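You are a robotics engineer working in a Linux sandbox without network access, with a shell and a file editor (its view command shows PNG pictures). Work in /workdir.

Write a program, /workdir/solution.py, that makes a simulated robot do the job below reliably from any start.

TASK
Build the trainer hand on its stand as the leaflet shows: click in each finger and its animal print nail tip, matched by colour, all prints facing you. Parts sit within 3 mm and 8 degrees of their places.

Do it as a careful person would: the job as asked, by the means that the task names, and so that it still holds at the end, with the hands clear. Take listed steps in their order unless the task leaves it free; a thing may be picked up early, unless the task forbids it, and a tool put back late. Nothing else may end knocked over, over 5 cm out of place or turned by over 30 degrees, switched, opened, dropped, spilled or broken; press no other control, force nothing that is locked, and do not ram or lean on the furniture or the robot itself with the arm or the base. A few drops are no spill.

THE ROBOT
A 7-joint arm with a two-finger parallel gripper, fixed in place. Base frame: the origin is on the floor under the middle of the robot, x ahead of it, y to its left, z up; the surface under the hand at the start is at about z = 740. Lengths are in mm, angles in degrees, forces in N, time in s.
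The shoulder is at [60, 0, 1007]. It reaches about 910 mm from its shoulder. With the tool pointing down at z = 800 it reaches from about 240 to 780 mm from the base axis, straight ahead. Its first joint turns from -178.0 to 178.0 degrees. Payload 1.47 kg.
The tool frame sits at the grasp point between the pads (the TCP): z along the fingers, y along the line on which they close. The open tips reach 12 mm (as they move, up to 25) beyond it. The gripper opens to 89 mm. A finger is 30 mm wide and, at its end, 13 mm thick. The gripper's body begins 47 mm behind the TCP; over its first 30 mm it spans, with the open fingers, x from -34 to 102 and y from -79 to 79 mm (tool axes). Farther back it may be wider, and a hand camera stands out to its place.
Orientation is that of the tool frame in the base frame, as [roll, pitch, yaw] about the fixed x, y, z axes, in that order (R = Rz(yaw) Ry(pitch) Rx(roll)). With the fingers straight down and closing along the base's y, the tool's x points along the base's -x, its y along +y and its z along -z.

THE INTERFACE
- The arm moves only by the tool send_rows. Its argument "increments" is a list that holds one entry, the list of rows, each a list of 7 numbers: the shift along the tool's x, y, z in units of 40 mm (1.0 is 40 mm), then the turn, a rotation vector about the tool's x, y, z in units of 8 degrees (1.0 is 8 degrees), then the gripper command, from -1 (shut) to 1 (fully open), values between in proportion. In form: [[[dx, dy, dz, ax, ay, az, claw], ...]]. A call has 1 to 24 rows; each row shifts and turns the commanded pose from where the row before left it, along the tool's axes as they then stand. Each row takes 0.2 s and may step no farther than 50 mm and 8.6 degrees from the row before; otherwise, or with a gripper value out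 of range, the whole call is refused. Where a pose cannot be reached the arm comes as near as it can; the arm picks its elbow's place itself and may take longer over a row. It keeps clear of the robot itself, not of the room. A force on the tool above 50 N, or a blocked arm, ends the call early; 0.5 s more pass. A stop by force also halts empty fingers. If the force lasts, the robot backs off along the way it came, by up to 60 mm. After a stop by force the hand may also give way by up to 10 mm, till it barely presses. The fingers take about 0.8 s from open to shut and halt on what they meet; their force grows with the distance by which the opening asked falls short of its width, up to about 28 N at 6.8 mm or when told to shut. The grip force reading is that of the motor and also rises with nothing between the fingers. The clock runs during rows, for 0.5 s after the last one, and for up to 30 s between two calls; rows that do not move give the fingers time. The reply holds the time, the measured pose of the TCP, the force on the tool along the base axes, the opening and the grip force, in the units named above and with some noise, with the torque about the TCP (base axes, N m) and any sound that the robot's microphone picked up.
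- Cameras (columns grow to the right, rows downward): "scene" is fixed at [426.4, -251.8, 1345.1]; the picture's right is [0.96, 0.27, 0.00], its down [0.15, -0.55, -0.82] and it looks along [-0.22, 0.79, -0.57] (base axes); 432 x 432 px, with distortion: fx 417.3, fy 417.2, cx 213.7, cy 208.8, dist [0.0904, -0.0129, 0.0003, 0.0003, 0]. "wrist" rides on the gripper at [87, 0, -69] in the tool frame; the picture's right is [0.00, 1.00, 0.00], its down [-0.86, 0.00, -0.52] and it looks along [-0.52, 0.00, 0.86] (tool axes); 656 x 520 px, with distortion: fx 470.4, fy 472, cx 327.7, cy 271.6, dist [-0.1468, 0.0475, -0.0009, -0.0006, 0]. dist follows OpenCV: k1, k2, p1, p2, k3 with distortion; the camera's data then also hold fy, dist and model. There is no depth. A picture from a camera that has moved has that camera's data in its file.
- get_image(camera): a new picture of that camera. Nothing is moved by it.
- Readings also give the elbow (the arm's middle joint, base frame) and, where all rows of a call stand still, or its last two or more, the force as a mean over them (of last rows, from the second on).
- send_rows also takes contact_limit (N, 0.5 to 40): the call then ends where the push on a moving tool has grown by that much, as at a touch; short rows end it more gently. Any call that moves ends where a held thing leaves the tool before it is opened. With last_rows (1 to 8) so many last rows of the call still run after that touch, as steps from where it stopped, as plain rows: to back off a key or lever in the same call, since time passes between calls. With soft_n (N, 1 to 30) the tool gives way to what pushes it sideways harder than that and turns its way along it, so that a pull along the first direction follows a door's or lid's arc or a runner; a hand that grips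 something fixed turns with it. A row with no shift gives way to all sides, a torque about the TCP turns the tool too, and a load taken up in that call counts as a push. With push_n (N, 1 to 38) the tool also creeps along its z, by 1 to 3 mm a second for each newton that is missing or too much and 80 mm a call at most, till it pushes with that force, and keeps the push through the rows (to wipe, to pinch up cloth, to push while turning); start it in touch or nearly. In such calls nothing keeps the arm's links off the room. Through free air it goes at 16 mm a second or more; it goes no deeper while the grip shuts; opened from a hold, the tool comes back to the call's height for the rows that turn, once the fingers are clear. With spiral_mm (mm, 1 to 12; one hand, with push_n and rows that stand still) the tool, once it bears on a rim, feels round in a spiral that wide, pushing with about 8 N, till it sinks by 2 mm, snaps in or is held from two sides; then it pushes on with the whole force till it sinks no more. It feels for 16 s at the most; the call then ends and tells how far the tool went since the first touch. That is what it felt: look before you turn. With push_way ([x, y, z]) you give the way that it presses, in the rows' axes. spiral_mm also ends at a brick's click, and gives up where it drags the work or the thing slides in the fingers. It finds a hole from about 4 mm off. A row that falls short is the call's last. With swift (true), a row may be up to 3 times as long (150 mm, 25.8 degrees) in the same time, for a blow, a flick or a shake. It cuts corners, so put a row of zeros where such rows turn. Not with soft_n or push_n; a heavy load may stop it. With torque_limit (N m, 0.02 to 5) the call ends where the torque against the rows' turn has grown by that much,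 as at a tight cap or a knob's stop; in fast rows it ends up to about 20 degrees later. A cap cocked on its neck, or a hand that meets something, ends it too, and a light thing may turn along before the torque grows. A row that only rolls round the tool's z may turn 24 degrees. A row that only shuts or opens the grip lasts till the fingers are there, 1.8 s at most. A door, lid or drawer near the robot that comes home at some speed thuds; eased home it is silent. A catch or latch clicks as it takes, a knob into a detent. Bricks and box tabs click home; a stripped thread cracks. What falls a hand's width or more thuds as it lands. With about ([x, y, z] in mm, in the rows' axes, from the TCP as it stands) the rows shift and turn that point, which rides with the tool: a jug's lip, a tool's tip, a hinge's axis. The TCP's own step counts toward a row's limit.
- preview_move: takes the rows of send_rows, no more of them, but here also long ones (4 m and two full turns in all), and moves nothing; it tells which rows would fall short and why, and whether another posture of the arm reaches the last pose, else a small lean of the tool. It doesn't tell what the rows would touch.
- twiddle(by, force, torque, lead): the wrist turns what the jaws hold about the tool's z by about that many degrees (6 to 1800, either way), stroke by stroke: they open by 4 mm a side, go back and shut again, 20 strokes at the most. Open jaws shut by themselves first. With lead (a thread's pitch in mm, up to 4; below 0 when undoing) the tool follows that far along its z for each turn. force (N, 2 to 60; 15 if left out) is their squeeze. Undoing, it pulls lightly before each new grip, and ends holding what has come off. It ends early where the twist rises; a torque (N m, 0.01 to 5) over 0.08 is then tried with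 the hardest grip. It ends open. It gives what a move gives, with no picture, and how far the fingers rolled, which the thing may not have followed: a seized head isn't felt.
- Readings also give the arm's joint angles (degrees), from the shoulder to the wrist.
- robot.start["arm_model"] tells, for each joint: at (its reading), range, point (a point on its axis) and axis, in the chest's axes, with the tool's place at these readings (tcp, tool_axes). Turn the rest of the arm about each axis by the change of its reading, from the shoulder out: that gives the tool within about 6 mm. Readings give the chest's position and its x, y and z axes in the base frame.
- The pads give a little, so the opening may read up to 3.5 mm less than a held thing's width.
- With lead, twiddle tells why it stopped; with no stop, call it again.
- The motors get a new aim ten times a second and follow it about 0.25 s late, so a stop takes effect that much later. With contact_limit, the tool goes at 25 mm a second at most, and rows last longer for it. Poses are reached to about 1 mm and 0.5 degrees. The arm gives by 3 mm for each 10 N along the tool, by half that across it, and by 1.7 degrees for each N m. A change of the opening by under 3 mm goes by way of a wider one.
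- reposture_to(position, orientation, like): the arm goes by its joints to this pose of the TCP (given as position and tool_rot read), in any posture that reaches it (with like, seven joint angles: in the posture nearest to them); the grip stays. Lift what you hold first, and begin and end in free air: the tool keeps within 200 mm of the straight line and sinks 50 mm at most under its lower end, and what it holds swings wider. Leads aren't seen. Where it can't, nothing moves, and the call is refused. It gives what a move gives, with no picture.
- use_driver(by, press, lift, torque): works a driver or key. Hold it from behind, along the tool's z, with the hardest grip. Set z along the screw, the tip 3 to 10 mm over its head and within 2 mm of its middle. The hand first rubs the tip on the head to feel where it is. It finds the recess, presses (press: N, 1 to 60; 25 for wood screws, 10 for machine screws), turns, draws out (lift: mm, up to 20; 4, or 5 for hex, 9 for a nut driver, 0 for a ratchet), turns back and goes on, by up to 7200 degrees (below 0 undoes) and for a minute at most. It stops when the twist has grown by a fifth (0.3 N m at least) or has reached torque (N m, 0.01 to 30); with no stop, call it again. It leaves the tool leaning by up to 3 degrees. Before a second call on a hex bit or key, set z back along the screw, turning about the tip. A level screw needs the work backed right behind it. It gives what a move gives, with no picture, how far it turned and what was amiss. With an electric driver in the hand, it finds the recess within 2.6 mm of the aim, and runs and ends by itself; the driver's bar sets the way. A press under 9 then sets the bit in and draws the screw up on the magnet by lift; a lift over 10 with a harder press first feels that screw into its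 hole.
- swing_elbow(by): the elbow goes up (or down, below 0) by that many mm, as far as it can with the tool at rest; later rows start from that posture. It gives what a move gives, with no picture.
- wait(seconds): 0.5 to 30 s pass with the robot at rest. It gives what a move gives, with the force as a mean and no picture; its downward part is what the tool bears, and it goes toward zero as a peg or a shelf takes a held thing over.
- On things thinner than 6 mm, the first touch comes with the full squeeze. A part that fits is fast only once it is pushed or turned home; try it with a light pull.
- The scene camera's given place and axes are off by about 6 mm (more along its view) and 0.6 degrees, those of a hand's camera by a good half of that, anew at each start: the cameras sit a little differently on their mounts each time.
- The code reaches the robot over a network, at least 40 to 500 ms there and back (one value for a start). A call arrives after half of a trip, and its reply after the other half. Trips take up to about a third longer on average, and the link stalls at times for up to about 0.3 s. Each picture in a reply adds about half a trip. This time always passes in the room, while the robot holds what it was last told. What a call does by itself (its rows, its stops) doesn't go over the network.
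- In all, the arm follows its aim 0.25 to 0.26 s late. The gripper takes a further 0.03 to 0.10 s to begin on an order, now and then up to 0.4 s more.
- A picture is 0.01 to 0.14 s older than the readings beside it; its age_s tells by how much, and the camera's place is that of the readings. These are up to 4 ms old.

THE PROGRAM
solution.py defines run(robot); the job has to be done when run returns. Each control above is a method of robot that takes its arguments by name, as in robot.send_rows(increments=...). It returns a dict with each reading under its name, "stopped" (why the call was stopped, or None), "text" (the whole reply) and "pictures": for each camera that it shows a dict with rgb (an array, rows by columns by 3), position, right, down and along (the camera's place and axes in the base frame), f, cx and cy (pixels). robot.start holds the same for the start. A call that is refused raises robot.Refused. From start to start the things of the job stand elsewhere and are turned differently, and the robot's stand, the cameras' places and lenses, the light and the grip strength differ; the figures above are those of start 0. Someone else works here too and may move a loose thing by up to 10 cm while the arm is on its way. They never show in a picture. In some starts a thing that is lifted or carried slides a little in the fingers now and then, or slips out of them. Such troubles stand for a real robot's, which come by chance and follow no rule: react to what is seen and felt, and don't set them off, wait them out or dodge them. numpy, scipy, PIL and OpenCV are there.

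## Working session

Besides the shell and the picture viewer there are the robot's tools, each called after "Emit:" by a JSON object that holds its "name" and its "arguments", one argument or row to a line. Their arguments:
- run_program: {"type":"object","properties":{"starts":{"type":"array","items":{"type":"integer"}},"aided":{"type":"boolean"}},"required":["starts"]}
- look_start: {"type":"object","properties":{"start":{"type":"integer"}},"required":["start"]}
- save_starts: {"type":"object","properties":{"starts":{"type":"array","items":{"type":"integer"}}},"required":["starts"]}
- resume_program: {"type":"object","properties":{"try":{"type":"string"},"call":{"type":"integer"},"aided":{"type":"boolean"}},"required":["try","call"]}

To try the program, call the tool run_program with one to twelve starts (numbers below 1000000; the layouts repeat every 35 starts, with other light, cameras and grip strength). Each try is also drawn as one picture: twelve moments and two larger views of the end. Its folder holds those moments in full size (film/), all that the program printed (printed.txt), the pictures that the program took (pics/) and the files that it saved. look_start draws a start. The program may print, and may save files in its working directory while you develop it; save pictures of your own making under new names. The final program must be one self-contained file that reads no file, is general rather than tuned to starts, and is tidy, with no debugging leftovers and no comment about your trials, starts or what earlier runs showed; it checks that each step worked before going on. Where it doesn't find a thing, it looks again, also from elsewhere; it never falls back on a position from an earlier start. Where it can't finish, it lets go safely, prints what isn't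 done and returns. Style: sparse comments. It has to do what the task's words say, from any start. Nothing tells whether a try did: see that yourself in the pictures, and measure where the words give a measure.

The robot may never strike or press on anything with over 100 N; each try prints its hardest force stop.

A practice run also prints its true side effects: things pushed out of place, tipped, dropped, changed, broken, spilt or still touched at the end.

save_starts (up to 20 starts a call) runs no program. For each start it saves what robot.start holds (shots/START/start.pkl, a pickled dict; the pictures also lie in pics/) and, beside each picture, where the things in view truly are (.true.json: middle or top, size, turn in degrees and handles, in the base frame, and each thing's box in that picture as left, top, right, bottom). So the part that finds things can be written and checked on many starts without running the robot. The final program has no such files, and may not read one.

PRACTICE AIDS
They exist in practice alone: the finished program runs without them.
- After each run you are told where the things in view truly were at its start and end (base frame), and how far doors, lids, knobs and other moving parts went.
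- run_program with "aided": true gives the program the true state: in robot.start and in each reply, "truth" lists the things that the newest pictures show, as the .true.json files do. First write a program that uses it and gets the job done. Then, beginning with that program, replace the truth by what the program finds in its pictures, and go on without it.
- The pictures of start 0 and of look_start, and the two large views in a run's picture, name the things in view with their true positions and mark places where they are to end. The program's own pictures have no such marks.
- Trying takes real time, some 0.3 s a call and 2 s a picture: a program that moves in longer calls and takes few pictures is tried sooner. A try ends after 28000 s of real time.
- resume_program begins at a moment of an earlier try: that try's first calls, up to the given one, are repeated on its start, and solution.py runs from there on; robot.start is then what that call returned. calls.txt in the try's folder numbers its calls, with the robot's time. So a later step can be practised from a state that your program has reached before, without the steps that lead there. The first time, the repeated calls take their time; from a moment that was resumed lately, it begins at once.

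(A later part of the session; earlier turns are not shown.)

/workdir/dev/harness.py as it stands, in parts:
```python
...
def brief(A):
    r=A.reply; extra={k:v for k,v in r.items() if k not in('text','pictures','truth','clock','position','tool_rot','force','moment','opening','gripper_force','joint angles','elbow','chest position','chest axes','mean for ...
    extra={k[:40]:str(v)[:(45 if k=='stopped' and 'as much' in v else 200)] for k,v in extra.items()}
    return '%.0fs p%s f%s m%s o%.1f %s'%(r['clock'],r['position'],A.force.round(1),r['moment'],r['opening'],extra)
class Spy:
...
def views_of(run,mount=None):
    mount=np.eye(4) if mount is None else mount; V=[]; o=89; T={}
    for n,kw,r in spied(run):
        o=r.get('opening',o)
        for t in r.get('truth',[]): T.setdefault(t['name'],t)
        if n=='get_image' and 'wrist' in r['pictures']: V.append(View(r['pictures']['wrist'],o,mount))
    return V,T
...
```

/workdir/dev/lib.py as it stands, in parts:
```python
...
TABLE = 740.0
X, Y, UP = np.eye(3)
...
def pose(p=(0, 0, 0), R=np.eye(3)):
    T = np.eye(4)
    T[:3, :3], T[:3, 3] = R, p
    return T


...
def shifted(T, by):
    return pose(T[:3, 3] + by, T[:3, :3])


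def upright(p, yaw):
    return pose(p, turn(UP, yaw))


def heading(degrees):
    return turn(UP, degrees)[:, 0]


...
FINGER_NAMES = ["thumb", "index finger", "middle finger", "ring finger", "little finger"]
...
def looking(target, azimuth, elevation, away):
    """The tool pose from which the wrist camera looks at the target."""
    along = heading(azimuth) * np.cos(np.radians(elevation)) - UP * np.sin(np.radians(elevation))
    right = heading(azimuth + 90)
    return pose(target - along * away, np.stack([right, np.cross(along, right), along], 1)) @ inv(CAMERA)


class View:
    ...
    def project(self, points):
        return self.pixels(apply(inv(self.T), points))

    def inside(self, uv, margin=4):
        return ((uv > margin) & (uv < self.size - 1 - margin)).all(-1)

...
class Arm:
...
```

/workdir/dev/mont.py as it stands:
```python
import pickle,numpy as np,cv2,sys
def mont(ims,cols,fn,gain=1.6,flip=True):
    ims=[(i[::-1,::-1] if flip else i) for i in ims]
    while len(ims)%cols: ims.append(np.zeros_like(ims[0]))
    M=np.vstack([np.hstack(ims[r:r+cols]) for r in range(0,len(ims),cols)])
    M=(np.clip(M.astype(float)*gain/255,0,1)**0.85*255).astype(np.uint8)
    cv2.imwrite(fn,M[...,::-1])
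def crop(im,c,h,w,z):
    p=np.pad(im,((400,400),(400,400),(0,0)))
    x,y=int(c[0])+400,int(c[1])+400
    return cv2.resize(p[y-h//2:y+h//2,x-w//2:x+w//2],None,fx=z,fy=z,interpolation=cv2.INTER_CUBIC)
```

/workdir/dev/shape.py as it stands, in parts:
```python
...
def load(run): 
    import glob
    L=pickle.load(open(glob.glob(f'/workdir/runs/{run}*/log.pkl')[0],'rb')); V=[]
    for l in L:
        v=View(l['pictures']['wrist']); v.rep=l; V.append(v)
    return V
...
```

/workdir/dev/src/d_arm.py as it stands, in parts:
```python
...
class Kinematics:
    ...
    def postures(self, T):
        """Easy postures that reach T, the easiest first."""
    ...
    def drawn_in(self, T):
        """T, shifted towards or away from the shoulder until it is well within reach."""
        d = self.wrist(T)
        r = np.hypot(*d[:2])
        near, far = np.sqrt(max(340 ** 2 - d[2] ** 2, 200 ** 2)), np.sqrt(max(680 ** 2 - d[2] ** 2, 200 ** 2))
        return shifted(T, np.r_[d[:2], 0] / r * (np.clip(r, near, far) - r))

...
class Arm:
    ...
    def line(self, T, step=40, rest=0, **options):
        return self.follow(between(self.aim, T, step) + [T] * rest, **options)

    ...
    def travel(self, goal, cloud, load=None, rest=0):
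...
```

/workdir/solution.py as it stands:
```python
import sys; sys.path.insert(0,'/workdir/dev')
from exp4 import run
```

View /tmp/a.png

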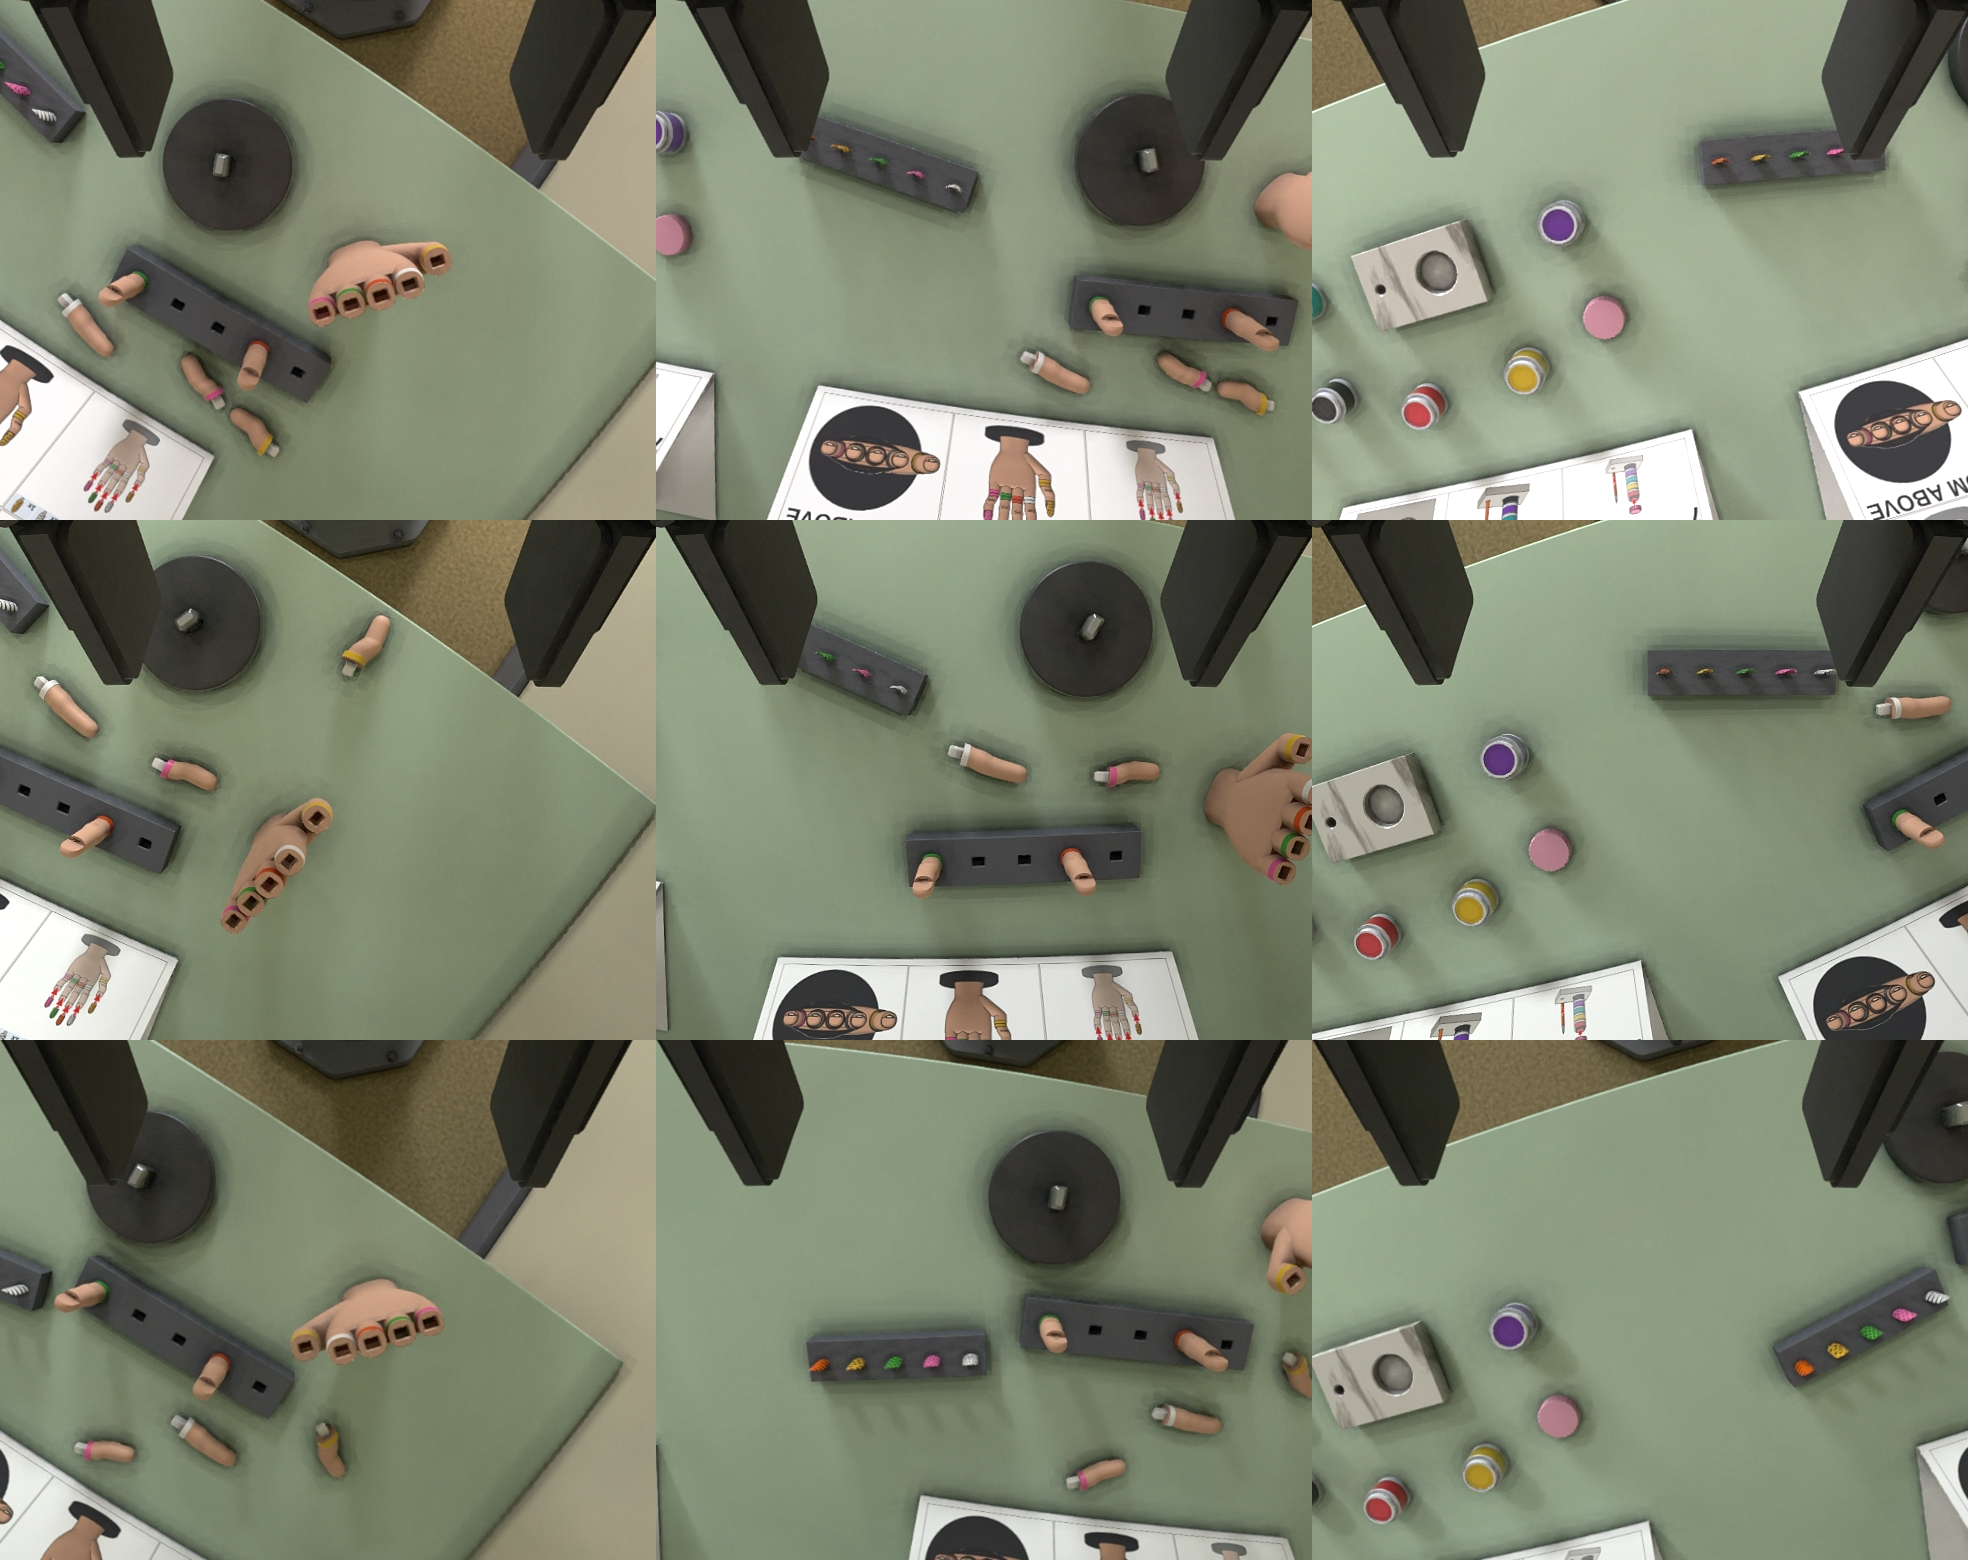

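```bash
cd /workdir/dev; cat > /tmp/m2.py <<'E'
from harness import *
from mont import *
ims=[]
for s,n in ((4,4),(11,0),(15,0),(15,4),(24,0),(32,0),(32,4)):
    V,T=views_of('013_start%d'%s)
    t=T['trainer '+FINGER_NAMES[n]]; print(s,t)
    row=[]
    for v in V:
        uv=v.project(np.array(t['centre']))
        if v.inside(uv,15): row.append(crop(v.rgb,uv,90,90,4))
    ims+= (row+row+row)[:2]
mont(ims,4,'/tmp/a.png',1.5,False)
E
/tmp/py /tmp/m2.py
```

```text
4 {'name': 'trainer little finger', 'centre': [343.0, 703.0, 748.0], 'size': [26.0, 18.0, 63.0], 'yaw': 7.0, 'tilt': 100, 'foot_top_z': [727.0, 769.0]}
11 {'name': 'trainer thumb', 'centre': [134.0, 491.0, 749.0], 'size': [30.0, 22.0, 63.0], 'yaw': -34.0, 'tilt': 100, 'foot_top_z': [731.0, 768.0]}
15 {'name': 'trainer thumb', 'centre': [213.0, 759.0, 749.0], 'size': [30.0, 22.0, 63.0], 'yaw': -161.0, 'tilt': 100, 'foot_top_z': [731.0, 768.0]}
15 {'name': 'trainer little finger', 'centre': [446.0, 719.0, 749.0], 'size': [26.0, 18.0, 63.0], 'yaw': -118.0, 'tilt': 95, 'foot_top_z': [734.0, 763.0]}
24 {'name': 'trainer thumb', 'centre': [646.0, 476.0, 749.0], 'size': [30.0, 22.0, 63.0], 'yaw': 156.0, 'tilt': 100, 'foot_top_z': [731.0, 768.0]}
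32 {'name': 'trainer thumb', 'centre': [579.0, 433.0, 749.0], 'size': [30.0, 22.0, 63.0], 'yaw': 159.0, 'tilt': 100, 'foot_top_z': [731.0, 768.0]}
32 {'name': 'trainer little finger', 'centre': [444.0, 508.0, 748.0], 'size': [26.0, 18.0, 63.0], 'yaw': 33.0, 'tilt': 100, 'foot_top_z': [727.0, 769.0]}
```

View /tmp/a.png

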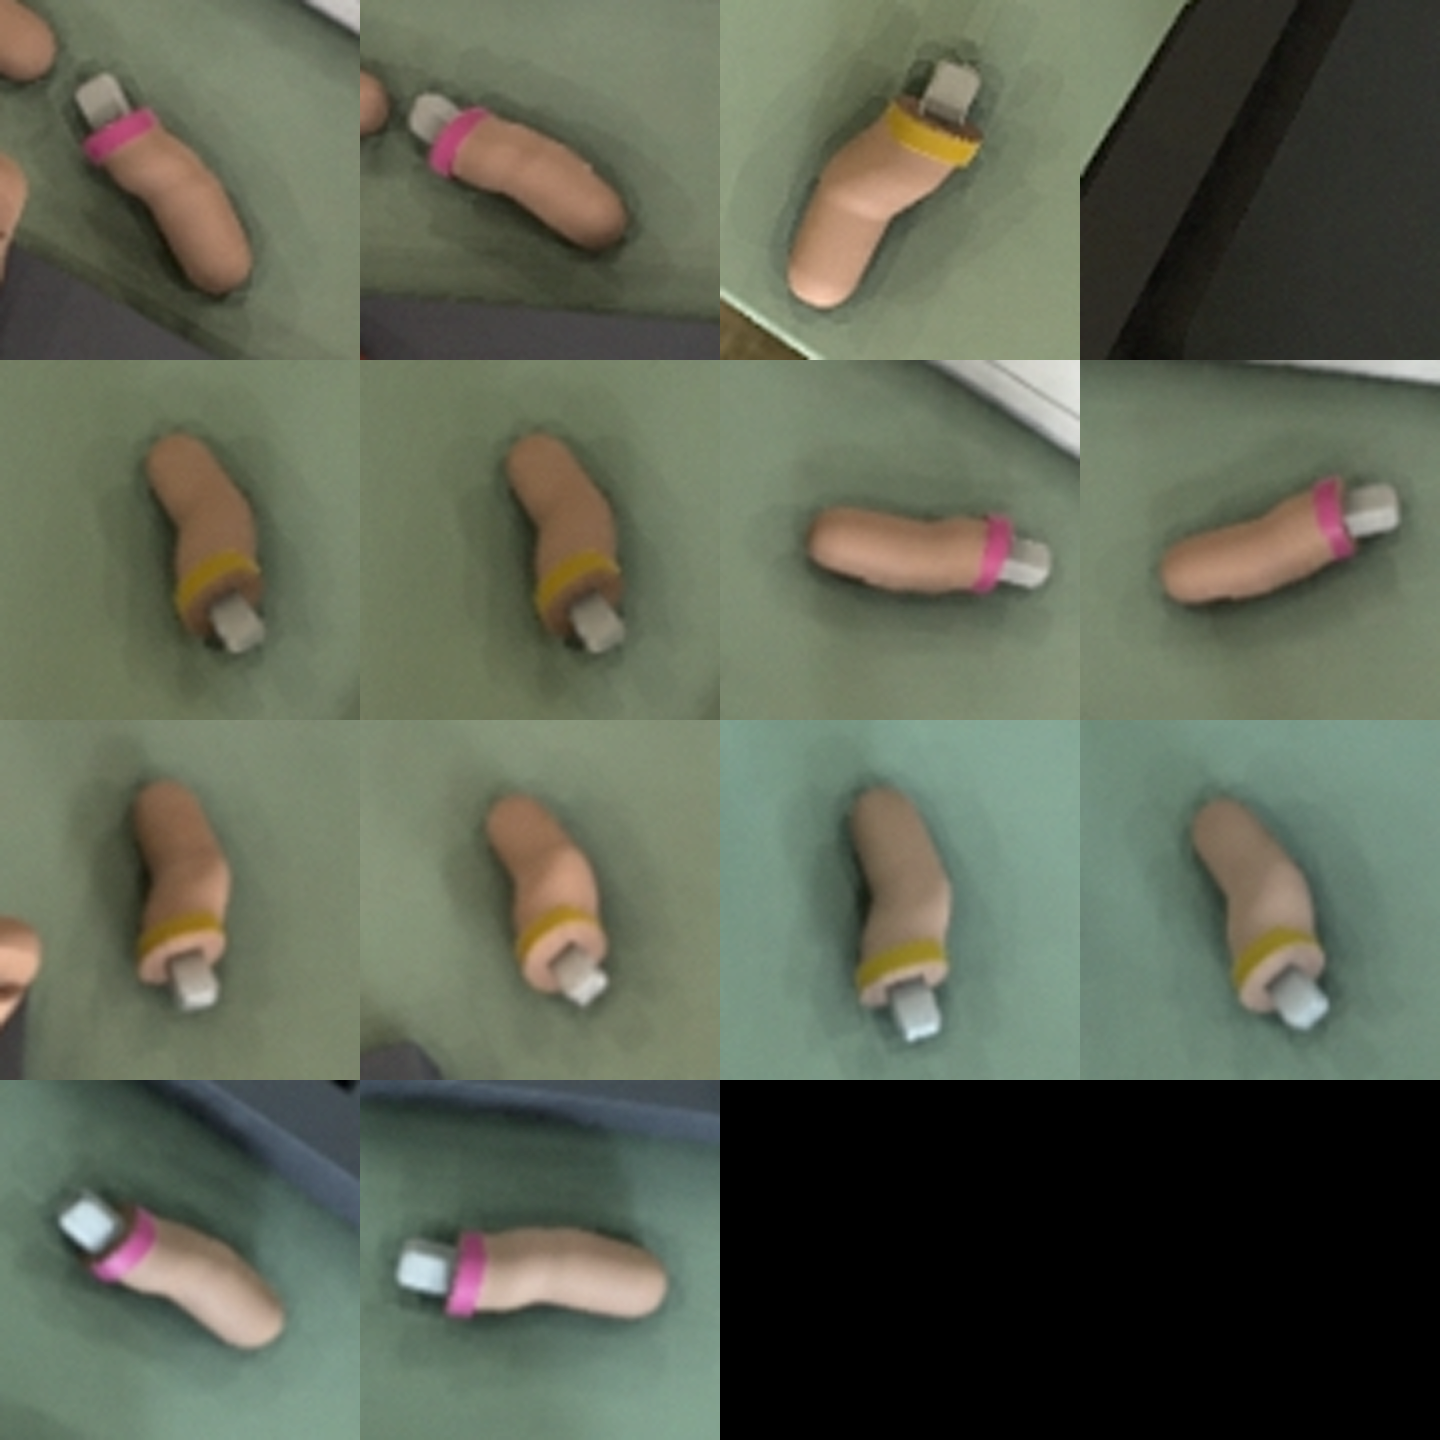

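```bash
cd /workdir/dev; cat > /tmp/k1.py <<'E'
from harness import *
S=pickle.load(open('/workdir/shots/0/start.pkl','rb')); print(S['arm_model']['range']); K=Kinematics(S)
for r,az in ((385,45),(450,60),(500,65),(555,67),(400,80)):
  for dyaw in (-12,0,12):
    for tau,flip in ((30,1),(45,1),(50,-1)):
        H=upright(heading(az)*r+[60,0,740+18+121+48],az-90+dyaw)
        t=np.radians(tau); z=np.array([0,-np.sin(t),-np.cos(t)]); x=flip*np.array([0,np.cos(t),-np.sin(t)])
        G=H@pose(-18*z,np.stack([x,np.cross(z,x),z],1))
        print(r,az,dyaw,tau,flip,[np.degrees(q).round().astype(int).tolist() for q in K.postures(G)])
E
/tmp/py /tmp/k1.py; grep -n -i "left the tool\|grip\b\|^grip\|True\|False" /workdir/runs/012_start6/out.txt | cut -c1-220; cat /workdir/runs/013_start13/out.txt | cut -c1-330
```

```text
[[-175.0, 175.0], [-116.0, 118.0], [-175.0, 175.0], [-3.0, 181.0], [-175.0, 175.0], [-95.0, 178.0], [-175.0, 175.0]]
385 45 -12 30 1 [[41, 11, 1, 106, 4, 92, 8]]
385 45 -12 45 1 [[40, 26, 1, 91, 6, 108, 8]]
385 45 -12 50 -1 [[36, 30, 6, 85, 5, 114, -171], [73, 38, -44, 84, 20, 118, 171]]
385 45 0 30 1 [[45, 12, 0, 106, 0, 93, 0]]
385 45 0 45 1 [[45, 26, 0, 90, 0, 109, 0]]
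385 45 0 50 -1 [[64, 33, -26, 84, 8, 115, 171], [26, 33, 26, 84, -8, 115, -171]]
385 45 12 30 1 [[49, 11, -1, 106, -4, 92, -8]]
385 45 12 45 1 [[50, 26, -1, 91, -6, 108, -8]]
385 45 12 50 -1 [[54, 30, -6, 85, -5, 114, 171], [17, 38, 45, 84, -20, 118, -171]]
450 60 -12 30 1 [[56, 24, 1, 88, 4, 97, 9]]
450 60 -12 45 1 [[55, 40, 1, 67, 6, 117, 9]]
450 60 -12 50 -1 [[53, 47, 4, 59, 5, 124, -169], [79, 55, -46, 56, 30, 131, 171]]
450 60 0 30 1 [[60, 25, 0, 87, 0, 98, 0]]
450 60 0 45 1 [[60, 41, 0, 65, 0, 118, 0]]
450 60 0 50 -1 [[72, 50, -23, 56, 11, 127, 171], [48, 50, 23, 56, -11, 127, -171]]
450 60 12 30 1 [[63, 24, -1, 88, -4, 97, -9]]
450 60 12 45 1 [[65, 40, -1, 67, -6, 117, -9]]
450 60 12 50 -1 [[67, 47, -4, 59, -5, 124, 169], [41, 55, 47, 56, -30, 131, -171]]
500 65 -12 30 1 [[62, 36, 1, 71, 4, 103, 10]]
500 65 -12 45 1 []
500 65 -12 50 -1 []
500 65 0 30 1 [[65, 36, 0, 69, 0, 104, 0]]
500 65 0 45 1 []
500 65 0 50 -1 []
500 65 12 30 1 [[68, 36, -1, 71, -4, 103, -10]]
500 65 12 45 1 []
500 65 12 50 -1 []
555 67 -12 30 1 [[64, 57, 1, 33, 4, 119, 11]]
555 67 -12 45 1 []
555 67 -12 50 -1 []
555 67 0 30 1 []
555 67 0 45 1 []
555 67 0 50 -1 []
555 67 12 30 1 [[70, 57, -1, 33, -4, 119, -11]]
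555 67 12 45 1 []
555 67 12 50 -1 []
400 80 -12 30 1 [[76, 14, 1, 102, 4, 93, 8]]
400 80 -12 45 1 [[75, 29, 1, 86, 6, 110, 8]]
400 80 -12 50 -1 [[72, 34, 5, 80, 5, 116, -170], [106, 41, -44, 79, 22, 120, 171]]
400 80 0 30 1 [[80, 15, 0, 102, 0, 94, 0]]
400 80 0 45 1 [[80, 29, 0, 85, 0, 111, 0]]
400 80 0 50 -1 [[97, 37, -24, 79, 8, 117, 171], [62, 37, 25, 79, -8, 117, -171]]
400 80 12 30 1 [[84, 14, -1, 102, -4, 93, -8]]
400 80 12 45 1 [[85, 29, -1, 86, -6, 110, -8]]
400 80 12 50 -1 [[88, 34, -5, 80, -5, 116, 170], [54, 41, 44, 79, -22, 121, -171]]
1:look stand True [np.float64(0.8836206896551724)] [-0.27 -0.54 -0.05 -0.    0.01  0.3 ]
2:look palm True [np.float64(0.7695473251028807)] [-0.3  -0.72  0.9  -0.02 -0.08 -0.41]
3:grip 13s p[125.1, 662.9, 859.4] f[-0.1 -0.2 -0. ] m[0.02, 0.01, 0.0] o24.8 {}
6:True 24s p[249.8, 513.4, 923.0] f[ 0.1 -0.1 -1.4] m[-0.04, -0.01, 0.04] o21.4 {}
16:look palm True [np.float64(0.7541666666666667)] [-0.66  0.6   0.69  0.01  0.05  0.27]
78 [ 166.6   501.06 1073.71] [[ 78.   -19.12   0.   136.97  -0.    21.     0.02]] True 6s p[166.4, 501.0, 1073.3] f[ 0.1  0.3 -0.2] m[0.0, -0.01, -0.03] o88.8 {}
53 [ 368.38  409.1  1073.71] [[ 53.   -19.13   0.   136.97  -0.01  21.     0.03]] True 8s p[368.6, 408.2, 1071.4] f[ 0.6 -0.3  0. ] m[0.02, -0.01, 0.02] o88.8 {}
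28 [ 512.39  240.49 1073.71] [[ 28.01 -19.13   0.   136.98  -0.02  21.     0.04]] True 11s p[512.1, 242.3, 1072.3] f[ 0.5 -0.5 -0.2] m[-0.01, 0.06, 0.02] o88.8 {}
look stand True [np.float64(0.7866108786610879)] [-0.19 -0.04 -0.08 -0.04  0.02 -0.32]
look palm True [np.float64(0.7544827586206897)] [ 0.52  0.41  0.6   0.02 -0.15 -0.09]
grip 24s p[180.8, 502.5, 858.4] f[-0.   0.1 -0.1] m[-0.08, 0.01, -0.02] o24.8 {}
[np.float64(0.6143552311435523)]
False 29s p[180.5, 499.2, 939.7] f[0.  0.4 0. ] m[0.02, -0.02, 0.0] o0.0 {'stopped': 'the held thing left the tool; the commanded pose is now the measured one'}
touch [ 0.39 -0.83 -1.82 -0.04 -0.14 -0.11] 39s p[234.6, 318.5, 872.9] f[ 0.9 -0.2  0.3] m[0.01, -0.04, 0.02] o0.0 {}
turn [ 10.84  -9.95  -1.72  -0.06  -0.13 -15.11] 40s p[234.7, 318.5, 873.0] f[-0.4  0.1 -0.2] m[0.0, 0.0, -0.01] o0.0 {'out of reach, approached as far as the a': 'row 1 (row 1: joint 2, 7 at its end (1 is at the shoulder); short by 3.0 mm and 3.0 degrees)'}
turn [  9.84 -25.57   1.89  -0.44  -0.76 -28.61] 42s p[228.6, 322.0, 876.6] f[ 0.7  0.4 -0.7] m[-0.01, 0.02, 0.01] o0.0 {'out of reach, approached as far as the a': 'row 9 (row 9: joint 2, 7 at its end (1 is at the shoulder); short by 3.0 mm and 3.0 degrees)'}
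turn [  2.57 -40.39   4.8   -0.34  -1.34 -42.01] 45s p[222.7, 324.2, 879.5] f[ 0.2 -0.2 -0.5] m[0.01, 0.0, -0.03] o0.0 {'out of reach, approached as far as the a': 'row 8 (row 8: joint 2, 7 at its end (1 is at the shoulder); short by 3.0 mm and 3.0 degrees)'}
turn [-11.39 -53.77   6.84  -1.17  -1.9  -55.71] 47s p[217.9, 326.1, 881.5] f[ 0.3 -0.9 -0.3] m[-0.07, 0.01, -0.01] o0.0 {'out of reach, approached as far as the a': 'row 7 (row 7: joint 1, 2, 7 at its end (1 is at the shoulder); short by 3.0 mm and 3.0 degrees)'}
turn [-29.42 -60.77   8.34  -1.46  -1.63 -70.21] 48s p[215.9, 327.6, 883.0] f[ 0.8  0.3 -0.5] m[0.04, 0.03, 0.02] o0.0 {'out of reach, approached as far as the a': 'row 3 (row 3: joint 1, 2, 7 at its end (1 is at the shoulder); short by 3.0 mm and 3.0 degrees)'}
turn [-49.95 -64.02   8.44  -1.7   -1.63 -85.2 ] 49s p[216.0, 327.5, 883.1] f[-0.6 -0.2 -0.2] m[0.02, 0.01, 0.0] o0.0 {'out of reach, approached as far as the a': 'row 1 (row 1: joint 1, 2, 7 at its end (1 is at the shoulder); short by 3.0 mm and 3.0 degrees)'}
```

```bash
cd /workdir/dev; cat > exp5.py <<'E'
from harness import *
SURVEY=[(610,80,100),(610,55,100),(610,30,100),(470,40,90),(470,70,90)]
def run(robot):
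    robot=Spy(robot); sys.stdout=open('out.txt','w',buffering=1)
    A=Arm(robot); roof=np.zeros((0,3))
    A.line(A.kin.drawn_in(shifted(A.aim,UP*(1100-A.aim[2,3]))))
    for r,az,el in SURVEY:
        G=looking(heading(az)*r+[A.kin.shoulder[0],0,TABLE],az+180,el,450)
        print(az,G[:3,3],np.degrees(A.kin.postures(G)),A.travel(G,roof,rest=2),brief(A)); robot.get_image(camera='wrist')
E
cat > /tmp/k2.py <<'E'
from harness import *
from exp5 import SURVEY
S=pickle.load(open('/workdir/shots/0/start.pkl','rb')); K=Kinematics(S)
for r,az,el in SURVEY:
    G=looking(heading(az)*r+[60,0,TABLE],az+180,el,450); print(G[:3,3],np.degrees(K.postures(G)))
print([pickle.load(open('/workdir/shots/%d/start.pkl'%s,'rb'))['position'] for s in range(0,35,3)])
E
/tmp/py /tmp/k2.py; sed -i 's/exp4/exp5/' /workdir/solution.py; cat /workdir/solution.py
```

```text
[ 148.95  504.47 1073.71] [[ 79.97 -19.15   0.   137.04   0.06  20.95  -0.08]]
[ 353.82  419.61 1073.71] [[ 54.97 -19.13   0.   137.02   0.07  20.94  -0.1 ]]
[ 503.62  256.13 1073.71] [[ 29.97 -19.11   0.   137.     0.07  20.94  -0.09]]
[ 390.69  277.48 1085.61] [[ 39.95 -32.11   0.01 139.08   0.05  41.86  -0.08]]
[ 207.64  405.65 1085.61] [[ 69.95 -32.14   0.   139.1    0.04  41.87  -0.07]]
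[[167.8, 500.6, 1047.0], [483.6, 214.0, 1027.3], [25.0, 453.7, 1064.1], [343.9, 341.5, 1051.1], [398.5, 235.2, 1064.8], [355.4, 163.6, 994.3], [308.1, 286.4, 1015.4], [-39.0, 505.8, 1037.9], [391.1, 363.8, 1050.8], [462.7, -3.1, 1008.7], [15.4, 387.1, 1081.7], [401.9, 229.1, 1062.3]]
import sys; sys.path.insert(0,'/workdir/dev')
from exp5 import run
```

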